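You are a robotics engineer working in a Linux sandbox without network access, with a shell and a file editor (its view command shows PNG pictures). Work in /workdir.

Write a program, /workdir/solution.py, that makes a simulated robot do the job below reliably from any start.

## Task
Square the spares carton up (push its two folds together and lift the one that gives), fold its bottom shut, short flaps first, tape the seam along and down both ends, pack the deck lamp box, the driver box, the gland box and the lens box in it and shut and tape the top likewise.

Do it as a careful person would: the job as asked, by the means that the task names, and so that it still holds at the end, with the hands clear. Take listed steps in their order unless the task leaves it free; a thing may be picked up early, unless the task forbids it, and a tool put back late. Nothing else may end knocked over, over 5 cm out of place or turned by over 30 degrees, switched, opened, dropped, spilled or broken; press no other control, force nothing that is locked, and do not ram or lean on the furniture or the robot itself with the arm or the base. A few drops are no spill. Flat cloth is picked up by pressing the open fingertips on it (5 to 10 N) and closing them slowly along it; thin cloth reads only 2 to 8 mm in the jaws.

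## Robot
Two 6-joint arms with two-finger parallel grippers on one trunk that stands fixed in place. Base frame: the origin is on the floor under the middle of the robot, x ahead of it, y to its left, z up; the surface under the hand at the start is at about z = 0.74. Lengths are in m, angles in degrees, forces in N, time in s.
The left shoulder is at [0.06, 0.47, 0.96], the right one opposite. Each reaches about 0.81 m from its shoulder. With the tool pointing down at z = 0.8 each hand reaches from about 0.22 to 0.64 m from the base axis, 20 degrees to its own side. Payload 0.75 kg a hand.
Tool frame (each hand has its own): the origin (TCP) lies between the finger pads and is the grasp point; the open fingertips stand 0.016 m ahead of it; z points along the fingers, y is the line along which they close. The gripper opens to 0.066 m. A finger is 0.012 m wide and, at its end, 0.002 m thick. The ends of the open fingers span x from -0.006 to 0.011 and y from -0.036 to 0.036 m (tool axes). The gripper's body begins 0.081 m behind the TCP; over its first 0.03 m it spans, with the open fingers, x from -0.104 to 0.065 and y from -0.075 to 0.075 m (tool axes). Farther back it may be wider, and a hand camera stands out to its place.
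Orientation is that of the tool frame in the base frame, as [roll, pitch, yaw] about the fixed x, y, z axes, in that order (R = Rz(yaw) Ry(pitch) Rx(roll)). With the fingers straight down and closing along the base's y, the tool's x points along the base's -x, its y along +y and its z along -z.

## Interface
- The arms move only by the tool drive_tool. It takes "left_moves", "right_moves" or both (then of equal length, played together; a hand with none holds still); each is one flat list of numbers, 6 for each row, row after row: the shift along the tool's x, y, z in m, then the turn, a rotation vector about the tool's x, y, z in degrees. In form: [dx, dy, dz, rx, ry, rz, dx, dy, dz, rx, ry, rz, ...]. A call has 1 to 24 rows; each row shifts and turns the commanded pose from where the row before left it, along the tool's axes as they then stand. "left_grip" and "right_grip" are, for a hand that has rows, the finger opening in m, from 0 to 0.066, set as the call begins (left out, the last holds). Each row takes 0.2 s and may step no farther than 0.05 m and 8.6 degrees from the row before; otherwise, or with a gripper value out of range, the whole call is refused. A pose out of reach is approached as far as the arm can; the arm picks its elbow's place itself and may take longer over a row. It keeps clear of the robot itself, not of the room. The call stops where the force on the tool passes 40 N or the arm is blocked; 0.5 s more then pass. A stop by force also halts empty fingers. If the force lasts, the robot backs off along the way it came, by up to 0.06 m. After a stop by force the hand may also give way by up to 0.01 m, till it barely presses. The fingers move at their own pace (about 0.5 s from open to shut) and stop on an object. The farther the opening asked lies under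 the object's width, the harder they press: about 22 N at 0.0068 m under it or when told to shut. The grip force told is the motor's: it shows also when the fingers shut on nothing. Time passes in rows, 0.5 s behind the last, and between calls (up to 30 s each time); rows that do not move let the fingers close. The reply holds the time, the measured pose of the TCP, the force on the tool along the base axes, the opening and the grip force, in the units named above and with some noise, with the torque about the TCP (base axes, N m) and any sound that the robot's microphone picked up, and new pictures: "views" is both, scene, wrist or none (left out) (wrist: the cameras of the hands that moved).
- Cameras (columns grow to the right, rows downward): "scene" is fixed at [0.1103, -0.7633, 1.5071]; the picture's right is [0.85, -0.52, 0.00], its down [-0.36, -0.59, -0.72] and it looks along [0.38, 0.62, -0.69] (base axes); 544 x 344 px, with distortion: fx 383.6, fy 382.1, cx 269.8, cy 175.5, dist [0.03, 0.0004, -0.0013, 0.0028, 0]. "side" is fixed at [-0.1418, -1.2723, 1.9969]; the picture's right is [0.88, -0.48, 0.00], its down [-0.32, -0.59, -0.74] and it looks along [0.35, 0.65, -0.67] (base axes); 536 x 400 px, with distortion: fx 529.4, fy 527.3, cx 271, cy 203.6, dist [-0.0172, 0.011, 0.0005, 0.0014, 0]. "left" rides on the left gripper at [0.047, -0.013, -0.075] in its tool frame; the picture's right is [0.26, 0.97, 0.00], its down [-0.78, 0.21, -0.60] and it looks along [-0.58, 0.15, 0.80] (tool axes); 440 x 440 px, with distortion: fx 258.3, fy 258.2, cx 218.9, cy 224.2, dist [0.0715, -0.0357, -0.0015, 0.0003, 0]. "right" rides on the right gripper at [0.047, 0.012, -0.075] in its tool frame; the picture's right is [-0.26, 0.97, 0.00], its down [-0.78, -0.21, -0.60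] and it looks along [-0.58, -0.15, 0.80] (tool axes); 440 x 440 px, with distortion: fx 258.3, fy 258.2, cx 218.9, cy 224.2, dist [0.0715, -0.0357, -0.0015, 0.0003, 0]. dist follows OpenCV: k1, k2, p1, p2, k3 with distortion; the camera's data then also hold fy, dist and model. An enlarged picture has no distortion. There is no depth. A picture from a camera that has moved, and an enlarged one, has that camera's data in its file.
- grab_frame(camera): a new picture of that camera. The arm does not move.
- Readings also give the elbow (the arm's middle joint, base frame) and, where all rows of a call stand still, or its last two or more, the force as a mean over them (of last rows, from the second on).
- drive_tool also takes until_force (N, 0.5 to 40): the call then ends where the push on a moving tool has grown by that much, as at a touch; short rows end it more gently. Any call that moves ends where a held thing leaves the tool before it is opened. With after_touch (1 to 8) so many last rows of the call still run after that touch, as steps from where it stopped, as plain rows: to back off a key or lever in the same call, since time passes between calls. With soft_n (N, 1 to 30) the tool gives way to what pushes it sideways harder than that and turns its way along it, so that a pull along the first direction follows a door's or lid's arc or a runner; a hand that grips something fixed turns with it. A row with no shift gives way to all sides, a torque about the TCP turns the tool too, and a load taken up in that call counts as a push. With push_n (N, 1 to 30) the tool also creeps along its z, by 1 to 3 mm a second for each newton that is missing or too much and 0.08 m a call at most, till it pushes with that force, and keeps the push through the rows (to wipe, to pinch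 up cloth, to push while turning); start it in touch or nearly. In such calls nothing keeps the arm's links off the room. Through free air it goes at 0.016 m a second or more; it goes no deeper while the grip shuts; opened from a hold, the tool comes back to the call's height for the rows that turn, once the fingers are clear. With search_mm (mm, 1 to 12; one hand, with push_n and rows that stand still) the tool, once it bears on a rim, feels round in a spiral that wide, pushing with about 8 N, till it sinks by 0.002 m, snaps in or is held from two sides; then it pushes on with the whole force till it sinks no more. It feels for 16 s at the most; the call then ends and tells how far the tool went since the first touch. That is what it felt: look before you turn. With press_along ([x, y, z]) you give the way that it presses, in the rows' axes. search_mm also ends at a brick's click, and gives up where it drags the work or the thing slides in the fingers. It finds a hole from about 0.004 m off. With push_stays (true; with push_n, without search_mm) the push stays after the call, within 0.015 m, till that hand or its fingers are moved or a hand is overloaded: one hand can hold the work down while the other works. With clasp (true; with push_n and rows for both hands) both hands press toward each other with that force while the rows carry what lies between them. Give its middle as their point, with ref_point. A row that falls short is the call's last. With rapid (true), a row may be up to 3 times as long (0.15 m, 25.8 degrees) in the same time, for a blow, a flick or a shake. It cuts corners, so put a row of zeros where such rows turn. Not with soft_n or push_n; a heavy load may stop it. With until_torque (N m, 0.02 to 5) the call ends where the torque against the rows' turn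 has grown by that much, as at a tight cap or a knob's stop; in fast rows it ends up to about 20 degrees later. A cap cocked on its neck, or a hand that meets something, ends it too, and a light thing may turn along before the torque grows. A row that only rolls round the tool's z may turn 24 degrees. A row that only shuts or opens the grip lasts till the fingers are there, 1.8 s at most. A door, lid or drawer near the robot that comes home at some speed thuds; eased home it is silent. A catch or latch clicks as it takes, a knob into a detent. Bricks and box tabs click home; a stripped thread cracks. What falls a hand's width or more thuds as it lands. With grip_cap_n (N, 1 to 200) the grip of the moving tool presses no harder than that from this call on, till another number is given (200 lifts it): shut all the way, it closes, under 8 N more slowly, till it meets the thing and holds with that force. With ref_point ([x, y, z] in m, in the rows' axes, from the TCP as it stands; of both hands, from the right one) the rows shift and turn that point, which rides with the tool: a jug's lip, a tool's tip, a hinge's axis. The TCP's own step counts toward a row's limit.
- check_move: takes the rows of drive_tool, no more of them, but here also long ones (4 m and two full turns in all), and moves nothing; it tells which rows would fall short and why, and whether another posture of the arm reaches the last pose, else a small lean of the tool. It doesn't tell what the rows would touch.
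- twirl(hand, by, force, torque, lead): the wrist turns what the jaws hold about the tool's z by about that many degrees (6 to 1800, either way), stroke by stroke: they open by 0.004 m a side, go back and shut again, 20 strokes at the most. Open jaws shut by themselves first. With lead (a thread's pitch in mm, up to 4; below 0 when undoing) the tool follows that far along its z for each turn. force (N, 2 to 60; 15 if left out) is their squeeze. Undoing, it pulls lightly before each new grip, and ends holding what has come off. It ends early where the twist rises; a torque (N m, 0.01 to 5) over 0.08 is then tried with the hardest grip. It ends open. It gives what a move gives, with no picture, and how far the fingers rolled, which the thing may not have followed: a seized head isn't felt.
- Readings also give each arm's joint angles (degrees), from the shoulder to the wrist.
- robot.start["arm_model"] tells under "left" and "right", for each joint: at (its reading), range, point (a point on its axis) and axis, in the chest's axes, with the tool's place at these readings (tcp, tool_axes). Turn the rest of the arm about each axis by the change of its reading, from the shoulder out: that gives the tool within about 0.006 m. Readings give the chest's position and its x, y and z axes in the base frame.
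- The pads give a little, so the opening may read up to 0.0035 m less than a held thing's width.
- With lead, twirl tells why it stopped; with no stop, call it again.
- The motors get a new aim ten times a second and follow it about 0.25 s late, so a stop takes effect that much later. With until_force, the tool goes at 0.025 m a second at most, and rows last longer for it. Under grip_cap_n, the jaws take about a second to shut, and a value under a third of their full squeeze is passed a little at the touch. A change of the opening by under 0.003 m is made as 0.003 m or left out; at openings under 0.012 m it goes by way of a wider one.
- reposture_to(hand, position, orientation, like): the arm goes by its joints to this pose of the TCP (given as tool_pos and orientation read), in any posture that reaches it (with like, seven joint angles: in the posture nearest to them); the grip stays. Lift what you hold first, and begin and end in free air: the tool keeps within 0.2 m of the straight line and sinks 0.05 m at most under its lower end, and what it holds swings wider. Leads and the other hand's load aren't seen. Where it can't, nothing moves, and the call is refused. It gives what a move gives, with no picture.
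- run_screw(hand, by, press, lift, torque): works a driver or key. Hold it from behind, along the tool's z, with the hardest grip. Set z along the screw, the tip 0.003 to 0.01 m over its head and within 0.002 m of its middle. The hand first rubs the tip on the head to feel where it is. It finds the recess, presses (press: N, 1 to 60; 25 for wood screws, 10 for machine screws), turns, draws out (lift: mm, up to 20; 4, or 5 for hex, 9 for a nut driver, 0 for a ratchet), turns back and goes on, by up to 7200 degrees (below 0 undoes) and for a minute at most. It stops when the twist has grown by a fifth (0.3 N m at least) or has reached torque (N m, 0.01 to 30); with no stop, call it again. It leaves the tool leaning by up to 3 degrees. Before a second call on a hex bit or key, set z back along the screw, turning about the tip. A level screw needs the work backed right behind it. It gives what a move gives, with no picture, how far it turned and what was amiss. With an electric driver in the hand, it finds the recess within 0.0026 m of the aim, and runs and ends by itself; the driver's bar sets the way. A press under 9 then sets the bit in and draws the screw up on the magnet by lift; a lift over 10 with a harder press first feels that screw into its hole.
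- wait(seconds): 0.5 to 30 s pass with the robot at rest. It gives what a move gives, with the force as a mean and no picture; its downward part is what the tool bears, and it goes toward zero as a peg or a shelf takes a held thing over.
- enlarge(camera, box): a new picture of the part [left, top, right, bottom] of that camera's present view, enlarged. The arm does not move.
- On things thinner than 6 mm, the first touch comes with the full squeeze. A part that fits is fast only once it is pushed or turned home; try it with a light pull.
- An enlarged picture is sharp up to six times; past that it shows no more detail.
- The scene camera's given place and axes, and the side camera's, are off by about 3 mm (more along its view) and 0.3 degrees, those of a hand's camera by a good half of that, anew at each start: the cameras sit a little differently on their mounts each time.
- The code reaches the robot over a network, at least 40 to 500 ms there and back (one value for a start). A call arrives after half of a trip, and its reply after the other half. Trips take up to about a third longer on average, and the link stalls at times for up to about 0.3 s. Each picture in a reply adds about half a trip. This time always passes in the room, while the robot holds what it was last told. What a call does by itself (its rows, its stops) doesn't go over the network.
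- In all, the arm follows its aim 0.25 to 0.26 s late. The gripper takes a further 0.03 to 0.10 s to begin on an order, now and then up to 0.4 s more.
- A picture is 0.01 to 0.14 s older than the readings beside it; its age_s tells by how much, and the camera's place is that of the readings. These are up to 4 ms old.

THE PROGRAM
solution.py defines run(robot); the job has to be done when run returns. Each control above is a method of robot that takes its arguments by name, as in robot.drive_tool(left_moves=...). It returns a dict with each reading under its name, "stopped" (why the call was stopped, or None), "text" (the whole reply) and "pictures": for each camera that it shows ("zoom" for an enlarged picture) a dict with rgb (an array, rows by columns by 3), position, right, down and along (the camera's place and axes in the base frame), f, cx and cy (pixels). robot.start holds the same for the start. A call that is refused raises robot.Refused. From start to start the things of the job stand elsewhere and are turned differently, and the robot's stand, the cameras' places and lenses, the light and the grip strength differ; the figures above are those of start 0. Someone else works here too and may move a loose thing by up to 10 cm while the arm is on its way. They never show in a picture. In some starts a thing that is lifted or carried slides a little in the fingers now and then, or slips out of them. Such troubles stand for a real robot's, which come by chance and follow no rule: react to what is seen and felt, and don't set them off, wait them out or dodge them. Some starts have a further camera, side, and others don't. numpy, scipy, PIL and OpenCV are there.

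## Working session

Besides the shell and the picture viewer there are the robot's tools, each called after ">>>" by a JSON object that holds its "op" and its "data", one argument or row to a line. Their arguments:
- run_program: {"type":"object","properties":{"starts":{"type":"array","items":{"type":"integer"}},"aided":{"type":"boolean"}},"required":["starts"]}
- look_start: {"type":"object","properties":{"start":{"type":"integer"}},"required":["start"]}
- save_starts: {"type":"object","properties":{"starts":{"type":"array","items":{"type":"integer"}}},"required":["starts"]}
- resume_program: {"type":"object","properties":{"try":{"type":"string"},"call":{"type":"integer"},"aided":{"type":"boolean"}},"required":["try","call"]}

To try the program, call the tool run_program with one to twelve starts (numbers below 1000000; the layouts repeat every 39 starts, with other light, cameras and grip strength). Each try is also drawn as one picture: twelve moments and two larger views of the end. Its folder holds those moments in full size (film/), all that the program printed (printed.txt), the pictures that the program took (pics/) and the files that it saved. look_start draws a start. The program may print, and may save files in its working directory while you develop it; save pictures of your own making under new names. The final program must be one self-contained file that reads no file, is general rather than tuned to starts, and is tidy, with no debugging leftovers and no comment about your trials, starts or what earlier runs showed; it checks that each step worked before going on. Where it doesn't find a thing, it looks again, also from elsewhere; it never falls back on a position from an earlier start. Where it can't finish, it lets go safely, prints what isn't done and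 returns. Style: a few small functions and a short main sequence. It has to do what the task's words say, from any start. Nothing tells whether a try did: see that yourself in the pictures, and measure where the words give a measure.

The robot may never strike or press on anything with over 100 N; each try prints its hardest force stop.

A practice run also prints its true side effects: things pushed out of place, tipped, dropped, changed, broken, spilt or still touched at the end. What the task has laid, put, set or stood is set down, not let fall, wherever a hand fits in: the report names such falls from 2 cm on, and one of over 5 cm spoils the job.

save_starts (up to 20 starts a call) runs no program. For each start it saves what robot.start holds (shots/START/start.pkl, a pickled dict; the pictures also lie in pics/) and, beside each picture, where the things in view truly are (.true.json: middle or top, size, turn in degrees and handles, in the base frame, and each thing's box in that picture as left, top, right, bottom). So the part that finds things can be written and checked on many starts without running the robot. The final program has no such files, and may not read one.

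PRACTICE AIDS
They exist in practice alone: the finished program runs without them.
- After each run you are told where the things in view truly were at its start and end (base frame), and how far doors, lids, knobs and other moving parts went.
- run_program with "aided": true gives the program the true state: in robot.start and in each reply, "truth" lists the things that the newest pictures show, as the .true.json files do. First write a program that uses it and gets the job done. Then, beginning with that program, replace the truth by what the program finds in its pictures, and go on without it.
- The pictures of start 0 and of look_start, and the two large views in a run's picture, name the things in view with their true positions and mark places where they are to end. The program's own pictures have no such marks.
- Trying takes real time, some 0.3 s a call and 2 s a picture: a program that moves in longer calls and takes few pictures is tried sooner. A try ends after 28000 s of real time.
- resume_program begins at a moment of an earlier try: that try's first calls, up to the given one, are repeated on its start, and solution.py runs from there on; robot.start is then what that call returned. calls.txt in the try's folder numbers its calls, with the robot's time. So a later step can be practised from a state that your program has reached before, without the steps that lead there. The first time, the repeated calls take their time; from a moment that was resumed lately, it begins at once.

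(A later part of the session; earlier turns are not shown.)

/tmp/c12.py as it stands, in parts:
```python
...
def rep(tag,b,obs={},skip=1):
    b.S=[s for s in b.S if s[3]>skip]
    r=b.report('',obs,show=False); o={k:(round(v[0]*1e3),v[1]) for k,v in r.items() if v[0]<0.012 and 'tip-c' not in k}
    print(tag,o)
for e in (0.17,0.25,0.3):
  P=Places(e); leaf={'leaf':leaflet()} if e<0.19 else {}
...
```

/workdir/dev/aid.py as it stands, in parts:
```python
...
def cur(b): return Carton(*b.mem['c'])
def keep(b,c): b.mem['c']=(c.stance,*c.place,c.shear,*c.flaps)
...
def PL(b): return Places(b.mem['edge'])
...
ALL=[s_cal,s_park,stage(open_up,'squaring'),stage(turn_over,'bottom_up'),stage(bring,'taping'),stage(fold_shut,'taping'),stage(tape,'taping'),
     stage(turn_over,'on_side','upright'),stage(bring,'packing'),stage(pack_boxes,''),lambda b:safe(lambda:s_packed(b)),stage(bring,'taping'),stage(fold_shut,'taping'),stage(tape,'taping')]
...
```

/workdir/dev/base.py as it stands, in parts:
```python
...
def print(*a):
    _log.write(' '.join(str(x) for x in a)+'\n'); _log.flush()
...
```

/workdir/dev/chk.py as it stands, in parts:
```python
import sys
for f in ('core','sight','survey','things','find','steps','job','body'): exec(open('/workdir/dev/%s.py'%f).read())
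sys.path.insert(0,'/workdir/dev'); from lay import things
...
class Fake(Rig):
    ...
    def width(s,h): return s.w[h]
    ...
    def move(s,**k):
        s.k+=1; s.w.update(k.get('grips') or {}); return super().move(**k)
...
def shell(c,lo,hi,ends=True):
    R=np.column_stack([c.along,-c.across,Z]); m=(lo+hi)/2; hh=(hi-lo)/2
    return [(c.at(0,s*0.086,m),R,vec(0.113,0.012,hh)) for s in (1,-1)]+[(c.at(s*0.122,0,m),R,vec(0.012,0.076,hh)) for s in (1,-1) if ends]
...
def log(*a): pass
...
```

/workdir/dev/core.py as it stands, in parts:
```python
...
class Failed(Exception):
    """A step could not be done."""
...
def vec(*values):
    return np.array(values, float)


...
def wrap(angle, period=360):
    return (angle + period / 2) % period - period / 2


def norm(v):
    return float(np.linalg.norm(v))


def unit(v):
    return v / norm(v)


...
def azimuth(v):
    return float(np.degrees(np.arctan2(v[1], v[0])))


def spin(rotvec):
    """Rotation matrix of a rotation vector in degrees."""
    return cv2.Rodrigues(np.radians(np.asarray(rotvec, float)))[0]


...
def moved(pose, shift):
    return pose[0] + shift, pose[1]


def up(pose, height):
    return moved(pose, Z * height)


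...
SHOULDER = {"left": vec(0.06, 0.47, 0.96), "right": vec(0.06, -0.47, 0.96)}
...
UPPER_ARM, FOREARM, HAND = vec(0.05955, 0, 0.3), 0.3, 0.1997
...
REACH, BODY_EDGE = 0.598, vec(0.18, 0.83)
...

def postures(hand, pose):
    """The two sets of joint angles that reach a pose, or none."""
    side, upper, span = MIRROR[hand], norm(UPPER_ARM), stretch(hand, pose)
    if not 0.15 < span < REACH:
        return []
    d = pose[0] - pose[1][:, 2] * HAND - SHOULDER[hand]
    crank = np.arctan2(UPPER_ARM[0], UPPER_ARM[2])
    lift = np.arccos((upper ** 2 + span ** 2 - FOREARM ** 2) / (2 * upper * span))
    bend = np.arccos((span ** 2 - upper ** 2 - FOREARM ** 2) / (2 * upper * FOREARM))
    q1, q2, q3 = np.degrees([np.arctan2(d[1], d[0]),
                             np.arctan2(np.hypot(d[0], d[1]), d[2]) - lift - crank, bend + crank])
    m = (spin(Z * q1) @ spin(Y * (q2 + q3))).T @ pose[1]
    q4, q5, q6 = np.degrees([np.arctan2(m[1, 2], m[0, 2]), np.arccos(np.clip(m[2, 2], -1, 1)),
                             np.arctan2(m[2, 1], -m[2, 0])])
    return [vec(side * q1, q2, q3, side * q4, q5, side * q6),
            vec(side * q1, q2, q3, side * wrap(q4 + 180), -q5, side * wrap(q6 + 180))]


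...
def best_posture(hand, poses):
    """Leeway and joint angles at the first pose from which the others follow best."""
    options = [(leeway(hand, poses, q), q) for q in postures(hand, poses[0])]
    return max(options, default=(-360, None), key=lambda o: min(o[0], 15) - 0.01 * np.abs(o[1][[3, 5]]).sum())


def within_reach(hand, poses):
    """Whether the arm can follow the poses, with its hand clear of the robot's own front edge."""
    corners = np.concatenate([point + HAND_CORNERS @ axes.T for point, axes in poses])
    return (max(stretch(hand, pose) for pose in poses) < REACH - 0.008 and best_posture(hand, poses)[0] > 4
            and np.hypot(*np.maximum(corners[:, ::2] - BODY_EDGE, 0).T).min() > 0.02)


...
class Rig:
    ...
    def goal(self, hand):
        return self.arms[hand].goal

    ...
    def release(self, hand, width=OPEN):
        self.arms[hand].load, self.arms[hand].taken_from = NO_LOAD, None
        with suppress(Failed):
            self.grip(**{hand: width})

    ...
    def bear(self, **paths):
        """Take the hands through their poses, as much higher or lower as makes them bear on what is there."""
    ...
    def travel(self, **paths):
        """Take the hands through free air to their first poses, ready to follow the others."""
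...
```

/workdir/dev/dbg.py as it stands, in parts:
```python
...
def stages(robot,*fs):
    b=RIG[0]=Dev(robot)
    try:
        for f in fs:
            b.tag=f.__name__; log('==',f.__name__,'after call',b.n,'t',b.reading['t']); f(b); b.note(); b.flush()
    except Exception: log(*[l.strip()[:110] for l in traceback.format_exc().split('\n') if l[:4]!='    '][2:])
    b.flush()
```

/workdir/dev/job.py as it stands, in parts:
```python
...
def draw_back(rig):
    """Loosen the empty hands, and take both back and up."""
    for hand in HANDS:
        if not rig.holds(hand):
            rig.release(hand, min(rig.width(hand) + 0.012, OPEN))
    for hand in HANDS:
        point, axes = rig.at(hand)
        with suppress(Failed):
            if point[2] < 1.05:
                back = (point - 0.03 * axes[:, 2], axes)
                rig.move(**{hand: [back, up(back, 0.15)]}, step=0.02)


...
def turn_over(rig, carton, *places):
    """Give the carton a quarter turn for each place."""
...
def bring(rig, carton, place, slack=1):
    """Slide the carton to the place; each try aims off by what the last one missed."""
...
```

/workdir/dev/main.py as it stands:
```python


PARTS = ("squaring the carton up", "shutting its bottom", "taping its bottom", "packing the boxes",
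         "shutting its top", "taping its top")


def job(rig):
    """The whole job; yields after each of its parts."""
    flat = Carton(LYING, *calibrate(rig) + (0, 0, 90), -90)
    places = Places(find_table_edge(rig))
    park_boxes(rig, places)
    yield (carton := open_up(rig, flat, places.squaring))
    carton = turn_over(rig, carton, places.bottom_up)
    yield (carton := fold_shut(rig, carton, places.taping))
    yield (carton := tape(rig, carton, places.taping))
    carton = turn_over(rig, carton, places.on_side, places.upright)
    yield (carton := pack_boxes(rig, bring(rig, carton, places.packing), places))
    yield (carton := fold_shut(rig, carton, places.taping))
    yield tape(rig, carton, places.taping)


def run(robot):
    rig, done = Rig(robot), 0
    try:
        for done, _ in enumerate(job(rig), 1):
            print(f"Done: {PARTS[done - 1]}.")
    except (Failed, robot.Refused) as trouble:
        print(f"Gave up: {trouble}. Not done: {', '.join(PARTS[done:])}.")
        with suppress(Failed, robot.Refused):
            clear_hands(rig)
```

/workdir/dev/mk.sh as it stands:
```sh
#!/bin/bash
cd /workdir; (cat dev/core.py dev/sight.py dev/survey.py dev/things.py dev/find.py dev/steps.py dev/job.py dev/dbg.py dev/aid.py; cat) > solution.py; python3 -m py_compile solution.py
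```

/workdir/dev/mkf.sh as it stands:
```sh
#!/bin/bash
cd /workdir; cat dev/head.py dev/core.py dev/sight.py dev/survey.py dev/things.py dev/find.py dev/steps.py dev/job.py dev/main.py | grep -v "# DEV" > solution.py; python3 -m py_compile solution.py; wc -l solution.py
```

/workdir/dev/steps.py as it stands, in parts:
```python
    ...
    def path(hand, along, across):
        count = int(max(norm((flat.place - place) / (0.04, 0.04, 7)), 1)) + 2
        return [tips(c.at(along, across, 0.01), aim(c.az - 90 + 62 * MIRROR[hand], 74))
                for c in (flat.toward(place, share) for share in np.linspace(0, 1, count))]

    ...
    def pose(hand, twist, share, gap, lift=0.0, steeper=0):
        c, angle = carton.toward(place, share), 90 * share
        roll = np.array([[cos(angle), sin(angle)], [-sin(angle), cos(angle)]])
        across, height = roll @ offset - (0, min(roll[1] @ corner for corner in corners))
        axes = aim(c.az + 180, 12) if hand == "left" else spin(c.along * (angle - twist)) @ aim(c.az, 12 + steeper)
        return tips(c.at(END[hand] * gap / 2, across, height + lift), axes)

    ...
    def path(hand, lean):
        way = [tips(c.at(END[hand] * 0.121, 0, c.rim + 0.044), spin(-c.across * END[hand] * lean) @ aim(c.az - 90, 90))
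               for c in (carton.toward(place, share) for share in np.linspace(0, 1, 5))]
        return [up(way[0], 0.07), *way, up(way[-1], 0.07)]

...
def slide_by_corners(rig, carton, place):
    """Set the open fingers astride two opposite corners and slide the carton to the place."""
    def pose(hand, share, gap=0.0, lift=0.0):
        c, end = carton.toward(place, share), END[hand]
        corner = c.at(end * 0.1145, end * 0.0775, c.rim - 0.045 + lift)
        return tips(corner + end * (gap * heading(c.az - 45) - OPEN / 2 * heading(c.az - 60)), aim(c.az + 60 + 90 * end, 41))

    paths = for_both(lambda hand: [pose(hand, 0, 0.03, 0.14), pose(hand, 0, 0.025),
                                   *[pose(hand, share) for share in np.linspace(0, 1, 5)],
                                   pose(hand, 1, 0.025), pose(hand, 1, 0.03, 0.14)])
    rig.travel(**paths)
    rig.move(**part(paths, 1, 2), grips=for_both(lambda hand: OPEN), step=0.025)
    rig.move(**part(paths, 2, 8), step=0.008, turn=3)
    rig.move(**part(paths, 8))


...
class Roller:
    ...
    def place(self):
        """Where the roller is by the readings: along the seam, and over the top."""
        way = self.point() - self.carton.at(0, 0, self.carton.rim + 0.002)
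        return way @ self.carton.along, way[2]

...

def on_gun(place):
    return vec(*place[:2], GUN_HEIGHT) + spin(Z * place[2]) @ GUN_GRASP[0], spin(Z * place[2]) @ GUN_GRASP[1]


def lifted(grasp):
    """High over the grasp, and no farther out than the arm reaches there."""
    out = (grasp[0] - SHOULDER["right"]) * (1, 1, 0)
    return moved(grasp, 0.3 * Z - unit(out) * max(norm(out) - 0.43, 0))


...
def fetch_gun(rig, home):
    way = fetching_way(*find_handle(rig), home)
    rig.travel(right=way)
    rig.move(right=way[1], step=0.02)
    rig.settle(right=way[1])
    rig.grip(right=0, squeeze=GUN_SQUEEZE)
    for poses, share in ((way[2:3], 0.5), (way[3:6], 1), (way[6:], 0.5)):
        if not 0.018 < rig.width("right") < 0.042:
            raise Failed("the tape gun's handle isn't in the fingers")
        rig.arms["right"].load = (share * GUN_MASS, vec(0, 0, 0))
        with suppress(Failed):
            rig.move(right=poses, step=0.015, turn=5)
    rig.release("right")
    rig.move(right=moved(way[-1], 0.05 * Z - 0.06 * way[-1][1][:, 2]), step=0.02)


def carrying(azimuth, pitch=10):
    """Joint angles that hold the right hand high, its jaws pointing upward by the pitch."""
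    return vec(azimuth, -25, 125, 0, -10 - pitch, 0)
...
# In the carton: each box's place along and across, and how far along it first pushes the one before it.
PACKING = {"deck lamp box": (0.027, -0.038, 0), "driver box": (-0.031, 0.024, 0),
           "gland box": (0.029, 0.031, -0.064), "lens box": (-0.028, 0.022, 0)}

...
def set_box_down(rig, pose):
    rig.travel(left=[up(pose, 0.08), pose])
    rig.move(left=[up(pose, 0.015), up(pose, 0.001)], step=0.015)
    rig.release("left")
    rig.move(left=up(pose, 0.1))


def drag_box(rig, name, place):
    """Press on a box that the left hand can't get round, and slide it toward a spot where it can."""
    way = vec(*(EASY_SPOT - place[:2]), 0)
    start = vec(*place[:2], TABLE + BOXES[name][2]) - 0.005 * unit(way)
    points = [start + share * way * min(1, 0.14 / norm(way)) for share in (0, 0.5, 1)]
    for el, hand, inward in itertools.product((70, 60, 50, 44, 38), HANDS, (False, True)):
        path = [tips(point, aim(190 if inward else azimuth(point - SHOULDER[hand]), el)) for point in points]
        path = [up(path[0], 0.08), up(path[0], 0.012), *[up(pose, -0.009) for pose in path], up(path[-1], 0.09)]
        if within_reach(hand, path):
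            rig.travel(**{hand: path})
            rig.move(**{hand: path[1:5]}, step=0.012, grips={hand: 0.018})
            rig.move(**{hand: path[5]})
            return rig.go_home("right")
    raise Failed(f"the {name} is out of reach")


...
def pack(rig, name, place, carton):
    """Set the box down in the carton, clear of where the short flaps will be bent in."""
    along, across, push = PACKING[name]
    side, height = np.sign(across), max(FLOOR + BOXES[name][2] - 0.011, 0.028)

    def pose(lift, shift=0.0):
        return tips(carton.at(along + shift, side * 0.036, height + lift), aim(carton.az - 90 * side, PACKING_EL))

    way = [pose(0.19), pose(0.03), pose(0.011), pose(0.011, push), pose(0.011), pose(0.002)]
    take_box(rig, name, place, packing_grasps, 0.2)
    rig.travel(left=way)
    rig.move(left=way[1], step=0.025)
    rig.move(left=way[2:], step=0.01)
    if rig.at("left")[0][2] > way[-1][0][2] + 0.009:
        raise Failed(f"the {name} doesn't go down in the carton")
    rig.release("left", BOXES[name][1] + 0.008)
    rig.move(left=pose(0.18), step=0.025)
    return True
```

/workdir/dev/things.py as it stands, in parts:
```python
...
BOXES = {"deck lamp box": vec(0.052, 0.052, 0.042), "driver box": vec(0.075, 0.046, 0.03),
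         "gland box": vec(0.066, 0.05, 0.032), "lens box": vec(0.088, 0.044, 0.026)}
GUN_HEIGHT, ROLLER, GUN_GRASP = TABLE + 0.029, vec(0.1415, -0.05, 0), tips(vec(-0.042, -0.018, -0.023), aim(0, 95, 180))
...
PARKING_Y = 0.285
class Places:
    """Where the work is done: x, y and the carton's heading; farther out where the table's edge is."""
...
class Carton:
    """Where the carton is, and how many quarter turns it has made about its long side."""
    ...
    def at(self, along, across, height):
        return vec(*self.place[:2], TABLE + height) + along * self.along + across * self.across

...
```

```bash
cd /workdir; for f in core steps job things find; do cp dev/$f.py dev/${f}_094.py; done; python3 - <<'E'
def sub(f,old,new):
    s=open('dev/%s.py'%f).read(); assert s.count(old)==1,(f,old,s.count(old)); open('dev/%s.py'%f,'w').write(s.replace(old,new))
sub('steps','''def on_gun(place):
    return vec(*place[:2], GUN_HEIGHT) + spin(Z * place[2]) @ GUN_GRASP[0], spin(Z * place[2]) @ GUN_GRASP[1]
''','''def on_gun(place):
    """The grasp on the handle; a little askew where it would roll the wrist to its end."""
    point = vec(*place[:2], GUN_HEIGHT) + spin(Z * place[2]) @ GUN_GRASP[0]
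    out = azimuth(point - SHOULDER["right"])
    turn = wrap(place[2] - out)
    return point, spin(Z * (out + np.copysign(max(abs(turn), 13), turn + 4))) @ GUN_GRASP[1]
''')
sub('steps','''PACKING = {"deck lamp box": (0.027, -0.038, 0), "driver box": (-0.031, 0.024, 0),
           "gland box": (0.029, 0.031, -0.064), "lens box": (-0.028, 0.022, 0)}''','''PACKING = {"deck lamp box": (0.03, -0.038, 0), "driver box": (-0.035, 0.019, 0),
           "gland box": (0.032, 0.027, -0.074), "lens box": (-0.032, 0.017, 0)}''')
sub('steps','''    rig.travel(left=[up(pose, 0.08), pose])
''','''    rig.travel(left=[up(pose, max(rig.goal("left")[0][2] - pose[0][2], 0.08)), pose])
''')
sub('steps','''for share in (0, 0.5, 1)]
    for el, hand''','''for share in np.linspace(0, 1, 5)]
    for el, hand''')
sub('steps','''        path = [up(path[0], 0.08), up(path[0], 0.012), *[up(pose, -0.009) for pose in path], up(path[-1], 0.09)]
        if within_reach(hand, path):
            rig.travel(**{hand: path})
            rig.move(**{hand: path[1:5]}, step=0.012, grips={hand: 0.018})
            rig.move(**{hand: path[5]})
''','''        path = [up(path[0], 0.08), up(path[0], 0.025), *path, up(path[-1], 0.09)]
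        if within_reach(hand, path):
            rig.travel(**{hand: path})
            rig.move(**{hand: path[1]}, step=0.02, grips={hand: 0.018})
            rig.bear(**{hand: path[2:-1]})
            rig.move(**{hand: path[-1]})
''')
sub('steps','''    """Set the box down in the carton, clear of where the short flaps will be bent in."""''','''    """Set the box down in the carton, clear of where the short flaps will be bent in.
    One that doesn't go down to the floor is laid on the others."""''')
sub('steps','''    rig.move(left=way[2:], step=0.01)
    if rig.at("left")[0][2] > way[-1][0][2] + 0.009:
        raise Failed(f"the {name} doesn't go down in the carton")
    rig.release("left", BOXES[name][1] + 0.008)
    rig.move(left=pose(0.18), step=0.025)
''','''    with suppress(Failed):
        rig.move(left=way[2:], step=0.01)
    shift = 0.014 - along if rig.at("left")[0][2] > way[-1][0][2] + 0.009 else 0
    if shift:
        rig.move(left=[pose(0.06), pose(0.06, shift), pose(0.036, shift)], step=0.012)
    rig.release("left", BOXES[name][1] + 0.008)
    rig.move(left=pose(0.18, shift), step=0.025)
''')
sub('core','''def postures(hand, pose):''','''def drawn_in(hand, pose):
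    """The pose, as much nearer to the shoulder as the arm needs to reach it."""
    out = pose[0] - pose[1][:, 2] * HAND - SHOULDER[hand]
    return moved(pose, -unit(out) * max(norm(out) - REACH + 0.01, 0))


def postures(hand, pose):''')
sub('job','''                rig.move(**{hand: [back, up(back, 0.15)]}, step=0.02)''','''                rig.move(**{hand: [drawn_in(hand, up(back, height)) for height in (0, 0.15)]}, step=0.02)''')
sub('job','''    carton = turn_over(rig, carton, places.on_side, places.upright)''','''    carton = turn_over(rig, bring(rig, carton, places.taping, 3), places.on_side, places.upright)''')
E
cat /tmp/c15.py | head -30; cat dev/survey.py | head -150
```

```text
exec(open('/workdir/dev/chk.py').read())
P=Places(0.17)
for cp in ((0.332,0.038,98),P.taping):
  c=Carton(3,*cp)
  for pl in ((0.24,0.233,74),(0.248,0.233,78),(0.374,0.173,76)):
    pl=vec(*pl); n='driver box'
    print(pl,surely_reached(packing_grasps,n,pl),surely_reached(box_grasps,n,pl),[ (g[1][:,2].round(2)) for g in box_grasps(n,pl)][:2])
    b=Fake()
    try: park(b,n,{n:pl,'gland box':vec(.366,.284,90),'lens box':vec(.446,.286,90)},P)
    except Failed as x: print('F',x)
    b.report('park',{'carton':solid(c,0.18)})


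# ------------------------------------------------------------------ survey

FLAP = 0.076
ERROR_SIZES = vec(0.9, 0.6, 0.6, 2.7, 2.7, 2.7, 0.005, 0.005, 0.003, 0.0018, 0.0018, 0.0018)


def flat_model(place):
    """The flat carton; its place is that of the middle of its lower long wall."""
    middle, f, u = vec(*place[:2], TABLE), heading(place[2]), heading(place[2] + 90)
    return np.array([panel(middle - half * f + start * u + low * Z, 2 * half * f, length * u + rise * Z)
                     for half, start, low, length, rise in (
                         (0.127, -0.108, 0.002, 0.216, 0), (0.123, -0.036, 0.0105, 0.142, -0.005),
                         (0.127, -0.258, 0.011, 0.216, 0.002), (0.123, -0.256, 0.006, 0.142, -0.005),
                         (0.05, -0.261, 0.007, 0.372, -0.003))])


def flat_middle(place):
    return vec(*place[:2], TABLE) - 0.075 * heading(place[2] + 90)


def plan(views, images, height, cell, low=(0.05, -0.9), high=(0.8, 0.45)):
    """The images as seen from above on a level, and the places of the cells."""
    places = np.stack(np.meshgrid(*[np.arange(a, b, cell) for a, b in zip(low, high)], TABLE + height), -1)[:, :, 0]
    values = np.array([view.sample(image, places) for view, image in zip(views, images)])
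    known = np.isfinite(values).sum(0)
    return np.where(known, np.nansum(values, 0) / np.maximum(known, 1), np.nan), places


def find_patch(seen, places, size, yaws):
    """Middle and turn of the rectangle that best fits what is seen from above."""
    cell = places[0, 1, 0] - places[0, 0, 0]
    half = int(0.8 * max(size) / cell)
    x, y = np.meshgrid(*[np.arange(-half, half + 1) * cell] * 2)
    best = (-np.inf,)
    for yaw in yaws:
        beyond = np.maximum(np.abs(x * cos(yaw) + y * sin(yaw)) - size[0] / 2,
                            np.abs(y * cos(yaw) - x * sin(yaw)) - size[1] / 2)
        kernel = (beyond < 0) * 2.0 - (beyond < 0.2 * min(size))
        score = cv2.filter2D(np.nan_to_num(seen - 0.5), -1, kernel / (beyond < 0).sum())
        best = max(best, (score.max(), *places.reshape(-1, 3)[score.argmax()][:2], yaw))
    return vec(*best[1:])


def spot_flat(views):
    rough = find_patch(*plan(views, [view.card() for view in views], 0.01, 0.01), (0.25, 0.37), range(-48, 60, 6))
    return rough + 0.075 * heading(rough[2] + 90)


def viewing_pose(hand, target, az, el, roll, distance):
    """Tool pose from which the hand's camera sees the target, above the fingers, from that direction."""
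    sight = vec(-0.7, -0.15 * MIRROR[hand], 0.7)
    axes = aim(az, el, roll) @ spin(unit(np.cross(sight, Z)) * np.degrees(np.arccos(unit(sight)[2])))
    return target - axes @ (unit(sight) * distance + vec(0.047, 0.012 * MIRROR[hand], -0.075)), axes


def nearest_viewing_pose(hand, target, az, el, distance):
    """The pose with the most similar view that the arm reaches with ease."""
    def reached(change):
        pose = viewing_pose(hand, target, az + change[0], el + change[1], 0, distance + change[2] / 400)
        return pose if stretch(hand, pose) < REACH - 0.015 and best_posture(hand, [pose])[0] > 5 else None

    changes = sorted(itertools.product(range(-60, 61, 10), range(-24, 13, 6), range(-16, 81, 16)), key=norm)
    for pose in filter(None, map(reached, changes)):
        return pose
    raise Failed(f"a place is out of the {hand} camera's sight")


def viewpoints(hand, target, count):
    """Poses in free air that see the target with the wrist in the most different postures."""
    options = []
    for turn, el, roll, distance in itertools.product((-50, -25, 0, 25, 50), (42, 58, 75), range(-135, 225, 45),
                                                      (0.36, 0.44, 0.52)):
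        pose = viewing_pose(hand, target, azimuth(target - SHOULDER[hand]) + turn, el, roll, distance)
        wrist = pose[0] - HAND * pose[1][:, 2]
        room, q = best_posture(hand, [pose])
        if room > 10 and abs(q[4]) > 20 and min(pose[0][2] + 0.06, wrist[2]) > 0.99 and 0.22 < pose[0][0] < 0.47 > wrist[0]:
            options.append((np.r_[q, distance * 500, el], pose))
    chosen = [min(options, key=lambda o: o[0][6] - o[0][7])]
    while len(chosen) < count:
        chosen.append(max(options, key=lambda o: min(norm((o[0] - c[0])[3:6] * (1, 1.5, 0.7)) for c in chosen)
                          - 0.6 * o[0][6] + o[0][7]))
    return [pose for _, pose in sorted(chosen, key=lambda o: o[0][5])]


def arm_errors(views, place):
    """Errors of both arms, and the flat carton's place, that make the views fitted to it agree."""
    middle, sizes = flat_middle(place), np.concatenate([ERROR_SIZES, ERROR_SIZES, (0.05, 0.05, 10)])
    seen = [view.camera() for view in views]

    def misfit(x):
        values, parts = x * sizes, [x]
        for view, (eye, axes) in zip(views, seen):
            view.correct(values[:12] if view.hand == "left" else values[12:24])
            turn = view.axes @ axes.T
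            error = np.concatenate([turn_of(turn @ spin(-Z * values[26])) / 0.6,
                                    (view.eye + turn @ (middle - eye) - flat_middle(place + values[24:])) / 0.0015])
            parts.append(error / (1 + error @ error / 12) ** 0.25)
        return np.concatenate(parts)

    x = least_squares(misfit, np.zeros(27)).x
    agreeing = np.linalg.norm(misfit(x)[27:].reshape(-1, 6), axis=1) < 5
    return (x * sizes)[:12], (x * sizes)[12:24], place + (x * sizes)[24:], agreeing


def loose_fit(view, place):
    """Fit a view of an uncalibrated hand to the flat carton."""
    view.doubt, image, tries = np.repeat((4, 0.02), 3), view.card(), []
    for guess in (place, spot_flat([view])):
        eye, axes = view.camera(np.zeros(6))
        turn = spin(Z * (place[2] - guess[2]))
        shift = flat_middle(place) + turn @ (eye - flat_middle(guess)) - eye
        view.off = np.concatenate([turn_of(turn), shift])
        tries.append((fit([view], [image], flat_model, place, np.full(3, 1e-6))[1] - 0.01 * len(tries), view.off))
    quality, view.off = max(tries, key=lambda t: t[0])
    view.doubt = np.repeat((0.5, 0.002), 3)
    return quality


def calibrate(rig):
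    """Find the flat carton and, from pictures of it, how far the arms truly are from their readings."""
    for hand in HANDS:
        rig.reposture(hand, HOME[hand])
    for az, el in ((20, 66), (45, 60), (0, 60)):
        rig.reposture("right", viewing_pose("right", vec(0.38, -0.28, TABLE), az, el, 0, 0.47))
        place, views = spot_flat([rig.look("right")]), []
        for hand in ("right", "left"):
            for pose in viewpoints(hand, flat_middle(place), 6):
                rig.reposture(hand, pose)
                views.append(rig.look(hand))
            rig.reposture(hand, HOME[hand])
        good = [view for view in views if loose_fit(view, place) > 0.85]
        *errors, place, agreeing = arm_errors(good, place)
        if all(sum(view.hand == hand for view in itertools.compress(good, agreeing)) >= 4 for hand in HANDS):
            for hand, values in zip(HANDS, errors):
                rig.arms[hand].errors = values
                rig.arms[hand].reset(rig.reading)
            return place
    raise Failed("the flat carton wasn't found")Traceback (most recent call last):
  File "<stdin>", line 56, in <module>
  File "<stdin>", line 2, in sub
AssertionError: ('job', '    carton = turn_over(rig, carton, places.on_side, places.upright)', 0)
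```

```bash
cd /workdir; python3 - <<'E'
s=open('dev/main.py').read()
old='    carton = turn_over(rig, carton, places.on_side, places.upright)'
assert old in s
open('dev/main.py','w').write(s.replace(old,'    carton = turn_over(rig, bring(rig, carton, places.taping, 3), places.on_side, places.upright)'))
E
cat > /tmp/inj.py <<'E'
MODE=[0]; ASK=[0]
_on_gun=on_gun
def on_gun(place):
    p,R=_on_gun(place); return p,spin(Z*ASK[0])@R
_take_gun=take_gun
def take_gun(rig,place,homes):
    ASK[0]=14 if MODE[0]==0 and not DONE else 0; DONE.append(1)
    try: return _take_gun(rig,place,homes)
    finally: log('  askew',ASK[0],'w%.1f'%(rig.width('right')*1e3)); ASK[0]=0
DONE=[]
_pack=pack; CNT=[0]
def pack(rig,name,place,carton):
    if MODE[0]==1 and name=='gland box' and CNT[0]<2: CNT[0]+=1; return None
    if MODE[0]==2 and name=='lens box': PACKING[name]=(-0.015,0.012,0)
    return _pack(rig,name,place,carton)
def s_back(b): keep(b,bring(b,cur(b),PL(b).taping,3))
def run(robot):
    MODE[0]=int(round(abs(robot.start['left_tool_pos'][0])*1e4))%4; log('mode',MODE[0])
    stages(robot,*ALL[:7],s_back,*ALL[7:11],*ALL[12:])
E
cat > /tmp/c19.py <<'E'
exec(open('/tmp/c12.py').read().split('for e in')[0])
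for e in (0.17,0.3):
  P=Places(e); c=Carton(3,*P.packing)
  for n,x in zip(BOXES,(0.33,0.4,0.47,0.54)):
    b=Fake(); b.release=lambda *a:None
    if n=='lens box':
        at=b.at; b.at=lambda h:up(at(h),0.02)
    pack(b,n,vec(x,PARKING_Y,90),c); rep('%s %s'%(e,n),b,{'sh':shell(c,0,0.103),'fl':shell(c,0.103,0.18)},3)
for pl in ((0.469,-0.58,-10),(0.469,-0.48,-10),(0.469,-0.48,-2),(0.4,-0.47,-25),(0.514,-0.665,-13)):
    g=on_gun(vec(*pl)); print(pl,round(azimuth((g[1]@GUN_GRASP[1].T)[:,0])),best_posture('right',[lifted(g),up(g,0.16),g]))
b=Fake(); b.go_home=lambda *a:None; b.strain=lambda h:vec(max(0.772+0.016-b.goal(h)[0][2],0)/0.004,0); drag_box(b,'gland box',vec(0.3,0.29,90)); print(b.t)
E
python3 /tmp/c19.py; dev/mk.sh < /tmp/inj.py
```

```text
0.17 deck lamp box {'Lhand-sh': (10, 6), 'Lhand-fl': (4, 5)}
0.17 driver box {'Lhand-sh': (1, 6), 'Lhand-fl': (-4, 6)}
0.17 gland box {'Lhand-sh': (3, 6), 'Lhand-fl': (-8, 6)}
0.17 lens box {'Lhand-sh': (2, 6), 'Lhand-fl': (-4, 6)}
0.3 deck lamp box {'l reach': (10, 4), 'Lhand-sh': (10, 6), 'Lhand-fl': (4, 6)}
0.3 driver box {'l reach': (7, 4), 'Lhand-sh': (1, 6), 'Lhand-fl': (-4, 6), 'Larm-fl': (12, 6)}
0.3 gland box {'Lhand-sh': (3, 6), 'Lhand-fl': (-8, 6)}
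0.3 lens box {'l reach': (10, 4), 'Lhand-sh': (2, 6), 'Lhand-fl': (-4, 6), 'Larm-fl': (12, 6)}
(0.469, -0.58, -10) -5 (np.float64(6.356927811876261), array([-17.696,   8.357,  79.213,  -1.085,  97.312, 167.465]))
(0.469, -0.48, -10) -16 (np.float64(6.241924086254329), array([  -3.819,    4.62 ,   84.109,    1.08 ,   96.153, -167.515]))
(0.469, -0.48, -2) 9 (np.float64(6.256229405038198), array([ -3.551,   5.068,  83.536,  -1.08 ,  96.279, 167.509]))
(0.4, -0.47, -25) -25 (np.float64(15.818613735985736), array([  -1.197,   -9.078,   99.987,    2.02 ,   93.665, -156.149]))
(0.514, -0.665, -13) -13 (np.float64(7.08619129793405), array([-25.849,  17.895,  65.657,  -1.133, 101.321, 166.976]))
15.399999999999997
```

```bash
cd /workdir; sed -i 's/    way = \[pose(0.19), pose(0.03), pose(0.011)/    way = [pose(0.19, -along), pose(0.05), pose(0.011)/' dev/steps.py; grep -n "way = \[pose(0.19" dev/steps.py; python3 /tmp/c19.py | head -8; dev/mk.sh < /tmp/inj.py
```

```text
527:    way = [pose(0.19, -along), pose(0.05), pose(0.011), pose(0.011, push), pose(0.011), pose(0.002)]
0.17 deck lamp box {'Lhand-sh': (10, 6), 'Lhand-fl': (4, 6)}
0.17 driver box {'Lhand-sh': (1, 6), 'Lhand-fl': (-4, 6)}
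0.17 gland box {'Lhand-sh': (3, 6), 'Lhand-fl': (-8, 6)}
0.17 lens box {'Lhand-sh': (2, 6), 'Lhand-fl': (-4, 6)}Traceback (most recent call last):
  File "/tmp/c19.py", line 8, in <module>
    pack(b,n,vec(x,PARKING_Y,90),c); rep('%s %s'%(e,n),b,{'sh':shell(c,0,0.103),'fl':shell(c,0.103,0.18)},3)
    ~~~~^^^^^^^^^^^^^^^^^^^^^^^^^^^
  File "<string>", line 529, in pack
  File "<string>", line 391, in travel
  File "<string>", line 37, in move
  File "<string>", line 306, in move
Failed: a place is out of the left arm's reach
```

>>> {"op": "run_program", "data": {
  "starts": [2,5,8,10,12,16,19,21,23,25,1046,1048],
  "aided": true
}}

```text
start 2: the program ran to its end; ended at 1340 s after 782 calls; force stops 0; side effects: none; picture: runs/095_start2/film.png
truly, at the start (base frame, m): spares carton middle [0.383, -0.282, 0.742], turned -68.0 degrees; deck lamp box middle [0.45, 0.023, 0.761], turned 146.0 degrees; spares carton inside top [0.342, -0.298, 0.818], turned -68.0 degrees; driver box middle [0.353, -0.036, 0.755], turned -75.0 degrees; gland box middle [0.305, 0.084, 0.756], turned -141.0 degrees; lens box middle [0.535, -0.02, 0.753], turned 97.0 degrees; spares carton left bottom flap middle [0.291, -0.281, 0.748], turned to 0.0 degrees (shut 90.0, open 0.0); spares carton front bottom flap middle [0.301, -0.315, 0.742], turned to 0.0 degrees (shut 90.0, open 0.0); spares carton left wall middle [0.37, -0.249, 0.748], turned to 2.0 degrees (shut 90.0, open 0.0); spares carton back bottom flap middle [0.357, -0.454, 0.751], turned to 0.0 degrees (shut 90.0, open 0.0); spares carton back wall middle [0.439, -0.421, 0.751], turned to 178.0 degrees (shut 90.0, open 0.0); spares carton left top flap middle [0.449, -0.217, 0.748], turned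 to 0.0 degrees (shut 90.0, open 0.0); spares carton front top flap middle [0.466, -0.249, 0.742], turned to 0.0 degrees (shut 90.0, open 0.0); spares carton right bottom flap middle [0.373, -0.485, 0.744], turned to -0.0 degrees (shut 90.0, open 0.0); spares carton right wall middle [0.452, -0.453, 0.744], turned to 2.0 degrees (shut 90.0, open 0.0); spares carton back top flap middle [0.522, -0.388, 0.751], turned to 0.0 degrees (shut 90.0, open 0.0)
truly, at the end (base frame, m): spares carton middle [0.392, -0.11, 0.792], turned -64.0 degrees; deck lamp box middle [0.277, -0.144, 0.767], turned -63.0 degrees; spares carton inside top [0.323, -0.143, 0.748], turned -64.0 degrees; driver box middle [0.379, -0.214, 0.762], turned 27.0 degrees; gland box middle [0.334, -0.107, 0.762], turned -63.0 degrees; lens box middle [0.358, -0.162, 0.759], turned -154.0 degrees; spares carton left top flap middle [0.293, -0.078, 0.839], turned to 90.0 degrees (shut 90.0, open 0.0); spares carton right top flap middle [0.355, -0.212, 0.839], turned to 90.0 degrees (shut 90.0, open 0.0); spares carton left wall middle [0.276, -0.044, 0.792], turned to 88.3 degrees (shut 90.0, open 0.0); spares carton right wall middle [0.372, -0.246, 0.792], turned to 88.3 degrees (shut 90.0, open 0.0); spares carton back top flap middle [0.29, -0.164, 0.843], turned to 90.0 degrees (shut 90.0, open 0.0); spares carton front top flap middle [0.358, -0.127, 0.843], turned to 90.3 degrees (shut 90.0, open 0.0); spares carton left bottom flap middle [0.293, -0.078, 0.745], turned to 89.7 degrees (shut 90.0, open 0.0); spares carton back wall middle [0.256, -0.18, 0.792], turned to 91.7 degrees (shut 90.0, open 0.0); spares carton back bottom flap middle [0.29, -0.164, 0.742], turned to 90.0 degrees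 (shut 90.0, open 0.0); red tape gun middle [0.445, -0.693, 0.769], turned 13.0 degrees
truly, parts that move: spares carton left bottom flap turns from 90 (shut) to 0 (open) degrees: 0 at the start, -10.7 to 147 on the way, 89.7 at the end; spares carton front bottom flap turns from 90 (shut) to 0 (open) degrees: 0 at the start, 0 to 90.3 on the way, 90 at the end; spares carton left wall turns from 90 (shut) to 0 (open) degrees: 2 at the start, 2 to 135 on the way, 88.3 at the end; spares carton back bottom flap turns from 90 (shut) to 0 (open) degrees: 0 at the start, 0 to 90.4 on the way, 90 at the end; spares carton back wall turns from 90 (shut) to 0 (open) degrees: 178 at the start, 45 to 178 on the way, 91.7 at the end; spares carton left top flap turns from 90 (shut) to 0 (open) degrees: 0 at the start, -11 to 151.9 on the way, 90 at the end; spares carton front top flap turns from 90 (shut) to 0 (open) degrees: 0 at the start, 0 to 90.3 on the way, 90.3 at the end; spares carton right bottom flap turns from 90 (shut) to 0 (open) degrees: -0 at the start, -9.8 to 153 on the way, 89.7 at the end
Broke off: the fingers missed the driver box.
Broke off: a move was cut short (stopped in row 7 (left hand): the held thing left the tool; the commanded pose is now the measured one).
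Broke off: a move was cut short (stopped in row 6 (left hand): the held thing left the tool; the commanded pose is now the measured one).

start 5: the program ran to its end; ended at 1655 s after 863 calls; force stops 2, the hardest at 43 N; side effects: none; picture: runs/095_start5/film.png
truly, at the start (base frame, m): spares carton middle [0.369, -0.319, 0.742], turned -101.0 degrees; deck lamp box middle [0.478, -0.049, 0.761], turned -92.0 degrees; spares carton inside top [0.325, -0.31, 0.818], turned -101.0 degrees; driver box middle [0.442, -0.151, 0.755], turned -166.0 degrees; gland box middle [0.44, 0.108, 0.756], turned -46.0 degrees; lens box middle [0.565, 0.036, 0.753], turned 77.0 degrees; spares carton left wall middle [0.376, -0.284, 0.748], turned to 2.0 degrees (shut 90.0, open 0.0); spares carton left bottom flap middle [0.293, -0.267, 0.748], turned to 0.0 degrees (shut 90.0, open 0.0); spares carton front bottom flap middle [0.282, -0.301, 0.742], turned to 0.0 degrees (shut 90.0, open 0.0); spares carton back wall middle [0.339, -0.466, 0.751], turned to 178.0 degrees (shut 90.0, open 0.0); spares carton back bottom flap middle [0.252, -0.448, 0.751], turned to 0.0 degrees (shut 90.0, open 0.0); spares carton left top flap middle [0.459, -0.301, 0.748], turned to 0.0 degrees (shut 90.0, open 0.0); spares carton front top flap middle [0.456, -0.336, 0.742], turned to 0.0 degrees (shut 90.0, open 0.0); spares carton back top flap middle [0.426, -0.483, 0.751], turned to 0.0 degrees (shut 90.0, open 0.0); red tape gun middle [0.401, -0.718, 0.769], turned 22.0 degrees; leaflet middle [0.736, -0.423, 0.873], turned -100.0 degrees
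truly, at the end (base frame, m): spares carton middle [0.391, -0.098, 0.792], turned -60.0 degrees; deck lamp box middle [0.277, -0.136, 0.767], turned 122.0 degrees; spares carton inside top [0.324, -0.136, 0.748], turned -60.0 degrees; driver box middle [0.39, -0.199, 0.762], turned -150.0 degrees; gland box middle [0.341, -0.097, 0.762], turned -59.0 degrees; lens box middle [0.36, -0.15, 0.759], turned -150.0 degrees; spares carton left top flap middle [0.29, -0.073, 0.839], turned to 90.0 degrees (shut 90.0, open 0.0); spares carton right top flap middle [0.361, -0.202, 0.839], turned to 90.0 degrees (shut 90.0, open 0.0); spares carton left wall middle [0.27, -0.041, 0.792], turned to 88.2 degrees (shut 90.0, open 0.0); spares carton right wall middle [0.38, -0.235, 0.792], turned to 88.2 degrees (shut 90.0, open 0.0); spares carton back top flap middle [0.293, -0.159, 0.843], turned to 89.9 degrees (shut 90.0, open 0.0); spares carton front top flap middle [0.357, -0.117, 0.843], turned to 90.3 degrees (shut 90.0, open 0.0); spares carton left bottom flap middle [0.29, -0.073, 0.745], turned to 89.7 degrees (shut 90.0, open 0.0); spares carton back wall middle [0.259, -0.178, 0.792], turned to 91.8 degrees (shut 90.0, open 0.0); leaflet middle [0.736, -0.423, 0.873], turned -100.0 degrees; spares carton back bottom flap middle [0.293, -0.159, 0.742], turned to 90.0 degrees (shut 90.0, open 0.0)
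truly, parts that move: spares carton left wall turns from 90 (shut) to 0 (open) degrees: 2 at the start, 2 to 135 on the way, 88.2 at the end; spares carton left bottom flap turns from 90 (shut) to 0 (open) degrees: 0 at the start, -11.2 to 146 on the way, 89.7 at the end; spares carton front bottom flap turns from 90 (shut) to 0 (open) degrees: 0 at the start, 0 to 90.3 on the way, 90 at the end; spares carton back wall turns from 90 (shut) to 0 (open) degrees: 178 at the start, 45 to 178 on the way, 91.8 at the end; spares carton back bottom flap turns from 90 (shut) to 0 (open) degrees: 0 at the start, 0 to 90.4 on the way, 90 at the end; spares carton left top flap turns from 90 (shut) to 0 (open) degrees: 0 at the start, -11.1 to 130.1 on the way, 90 at the end; spares carton front top flap turns from 90 (shut) to 0 (open) degrees: 0 at the start, -0.3 to 90.3 on the way, 90.3 at the end; spares carton back top flap turns from 90 (shut) to 0 (open) degrees: 0 at the start, -0.2 to 90.3 on the way, 89.9 at the end
Broke off: a move was cut short (stopped in row 1 (right hand): the force on the tool passed its limit at 43 N (the readings are from after the stop); the commanded pose is now the measured one).
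Broke off: a move was cut short (stopped in row 1 (right hand): the force on the tool passed its limit at 40 N (the readings are from after the stop); the commanded pose is now the measured one).
Broke off: a move was cut short (stopped in row 6 (right hand): the held thing left the tool; the commanded pose is now the measured one).

start 8: the program ran to its end; ended at 1095 s after 634 calls; force stops 1, the hardest at 40 N; side effects: none; picture: runs/095_start8/film.png
truly, at the start (base frame, m): spares carton middle [0.359, -0.234, 0.742], turned -80.0 degrees; deck lamp box middle [0.308, -0.06, 0.761], turned 63.0 degrees; spares carton inside top [0.315, -0.242, 0.818], turned -80.0 degrees; driver box middle [0.352, 0.079, 0.755], turned 83.0 degrees; gland box middle [0.272, 0.139, 0.756], turned 100.0 degrees; lens box middle [0.503, 0.08, 0.753], turned 14.0 degrees; spares carton back wall middle [0.386, -0.381, 0.751], turned to 178.0 degrees (shut 90.0, open 0.0); spares carton back bottom flap middle [0.299, -0.397, 0.751], turned to 0.0 degrees (shut 90.0, open 0.0); spares carton front bottom flap middle [0.272, -0.249, 0.742], turned to 0.0 degrees (shut 90.0, open 0.0); spares carton left wall middle [0.353, -0.199, 0.748], turned to 2.0 degrees (shut 90.0, open 0.0); spares carton left bottom flap middle [0.269, -0.214, 0.748], turned to 0.0 degrees (shut 90.0, open 0.0); spares carton right bottom flap middle [0.309, -0.431, 0.744], turned to -0.0 degrees (shut 90.0, open 0.0); spares carton back top flap middle [0.473, -0.365, 0.751], turned to 0.0 degrees (shut 90.0, open 0.0); spares carton left top flap middle [0.437, -0.184, 0.748], turned to 0.0 degrees (shut 90.0, open 0.0); spares carton front top flap middle [0.447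, -0.218, 0.742], turned to 0.0 degrees (shut 90.0, open 0.0); spares carton right top flap middle [0.476, -0.4, 0.744], turned to -0.0 degrees (shut 90.0, open 0.0)
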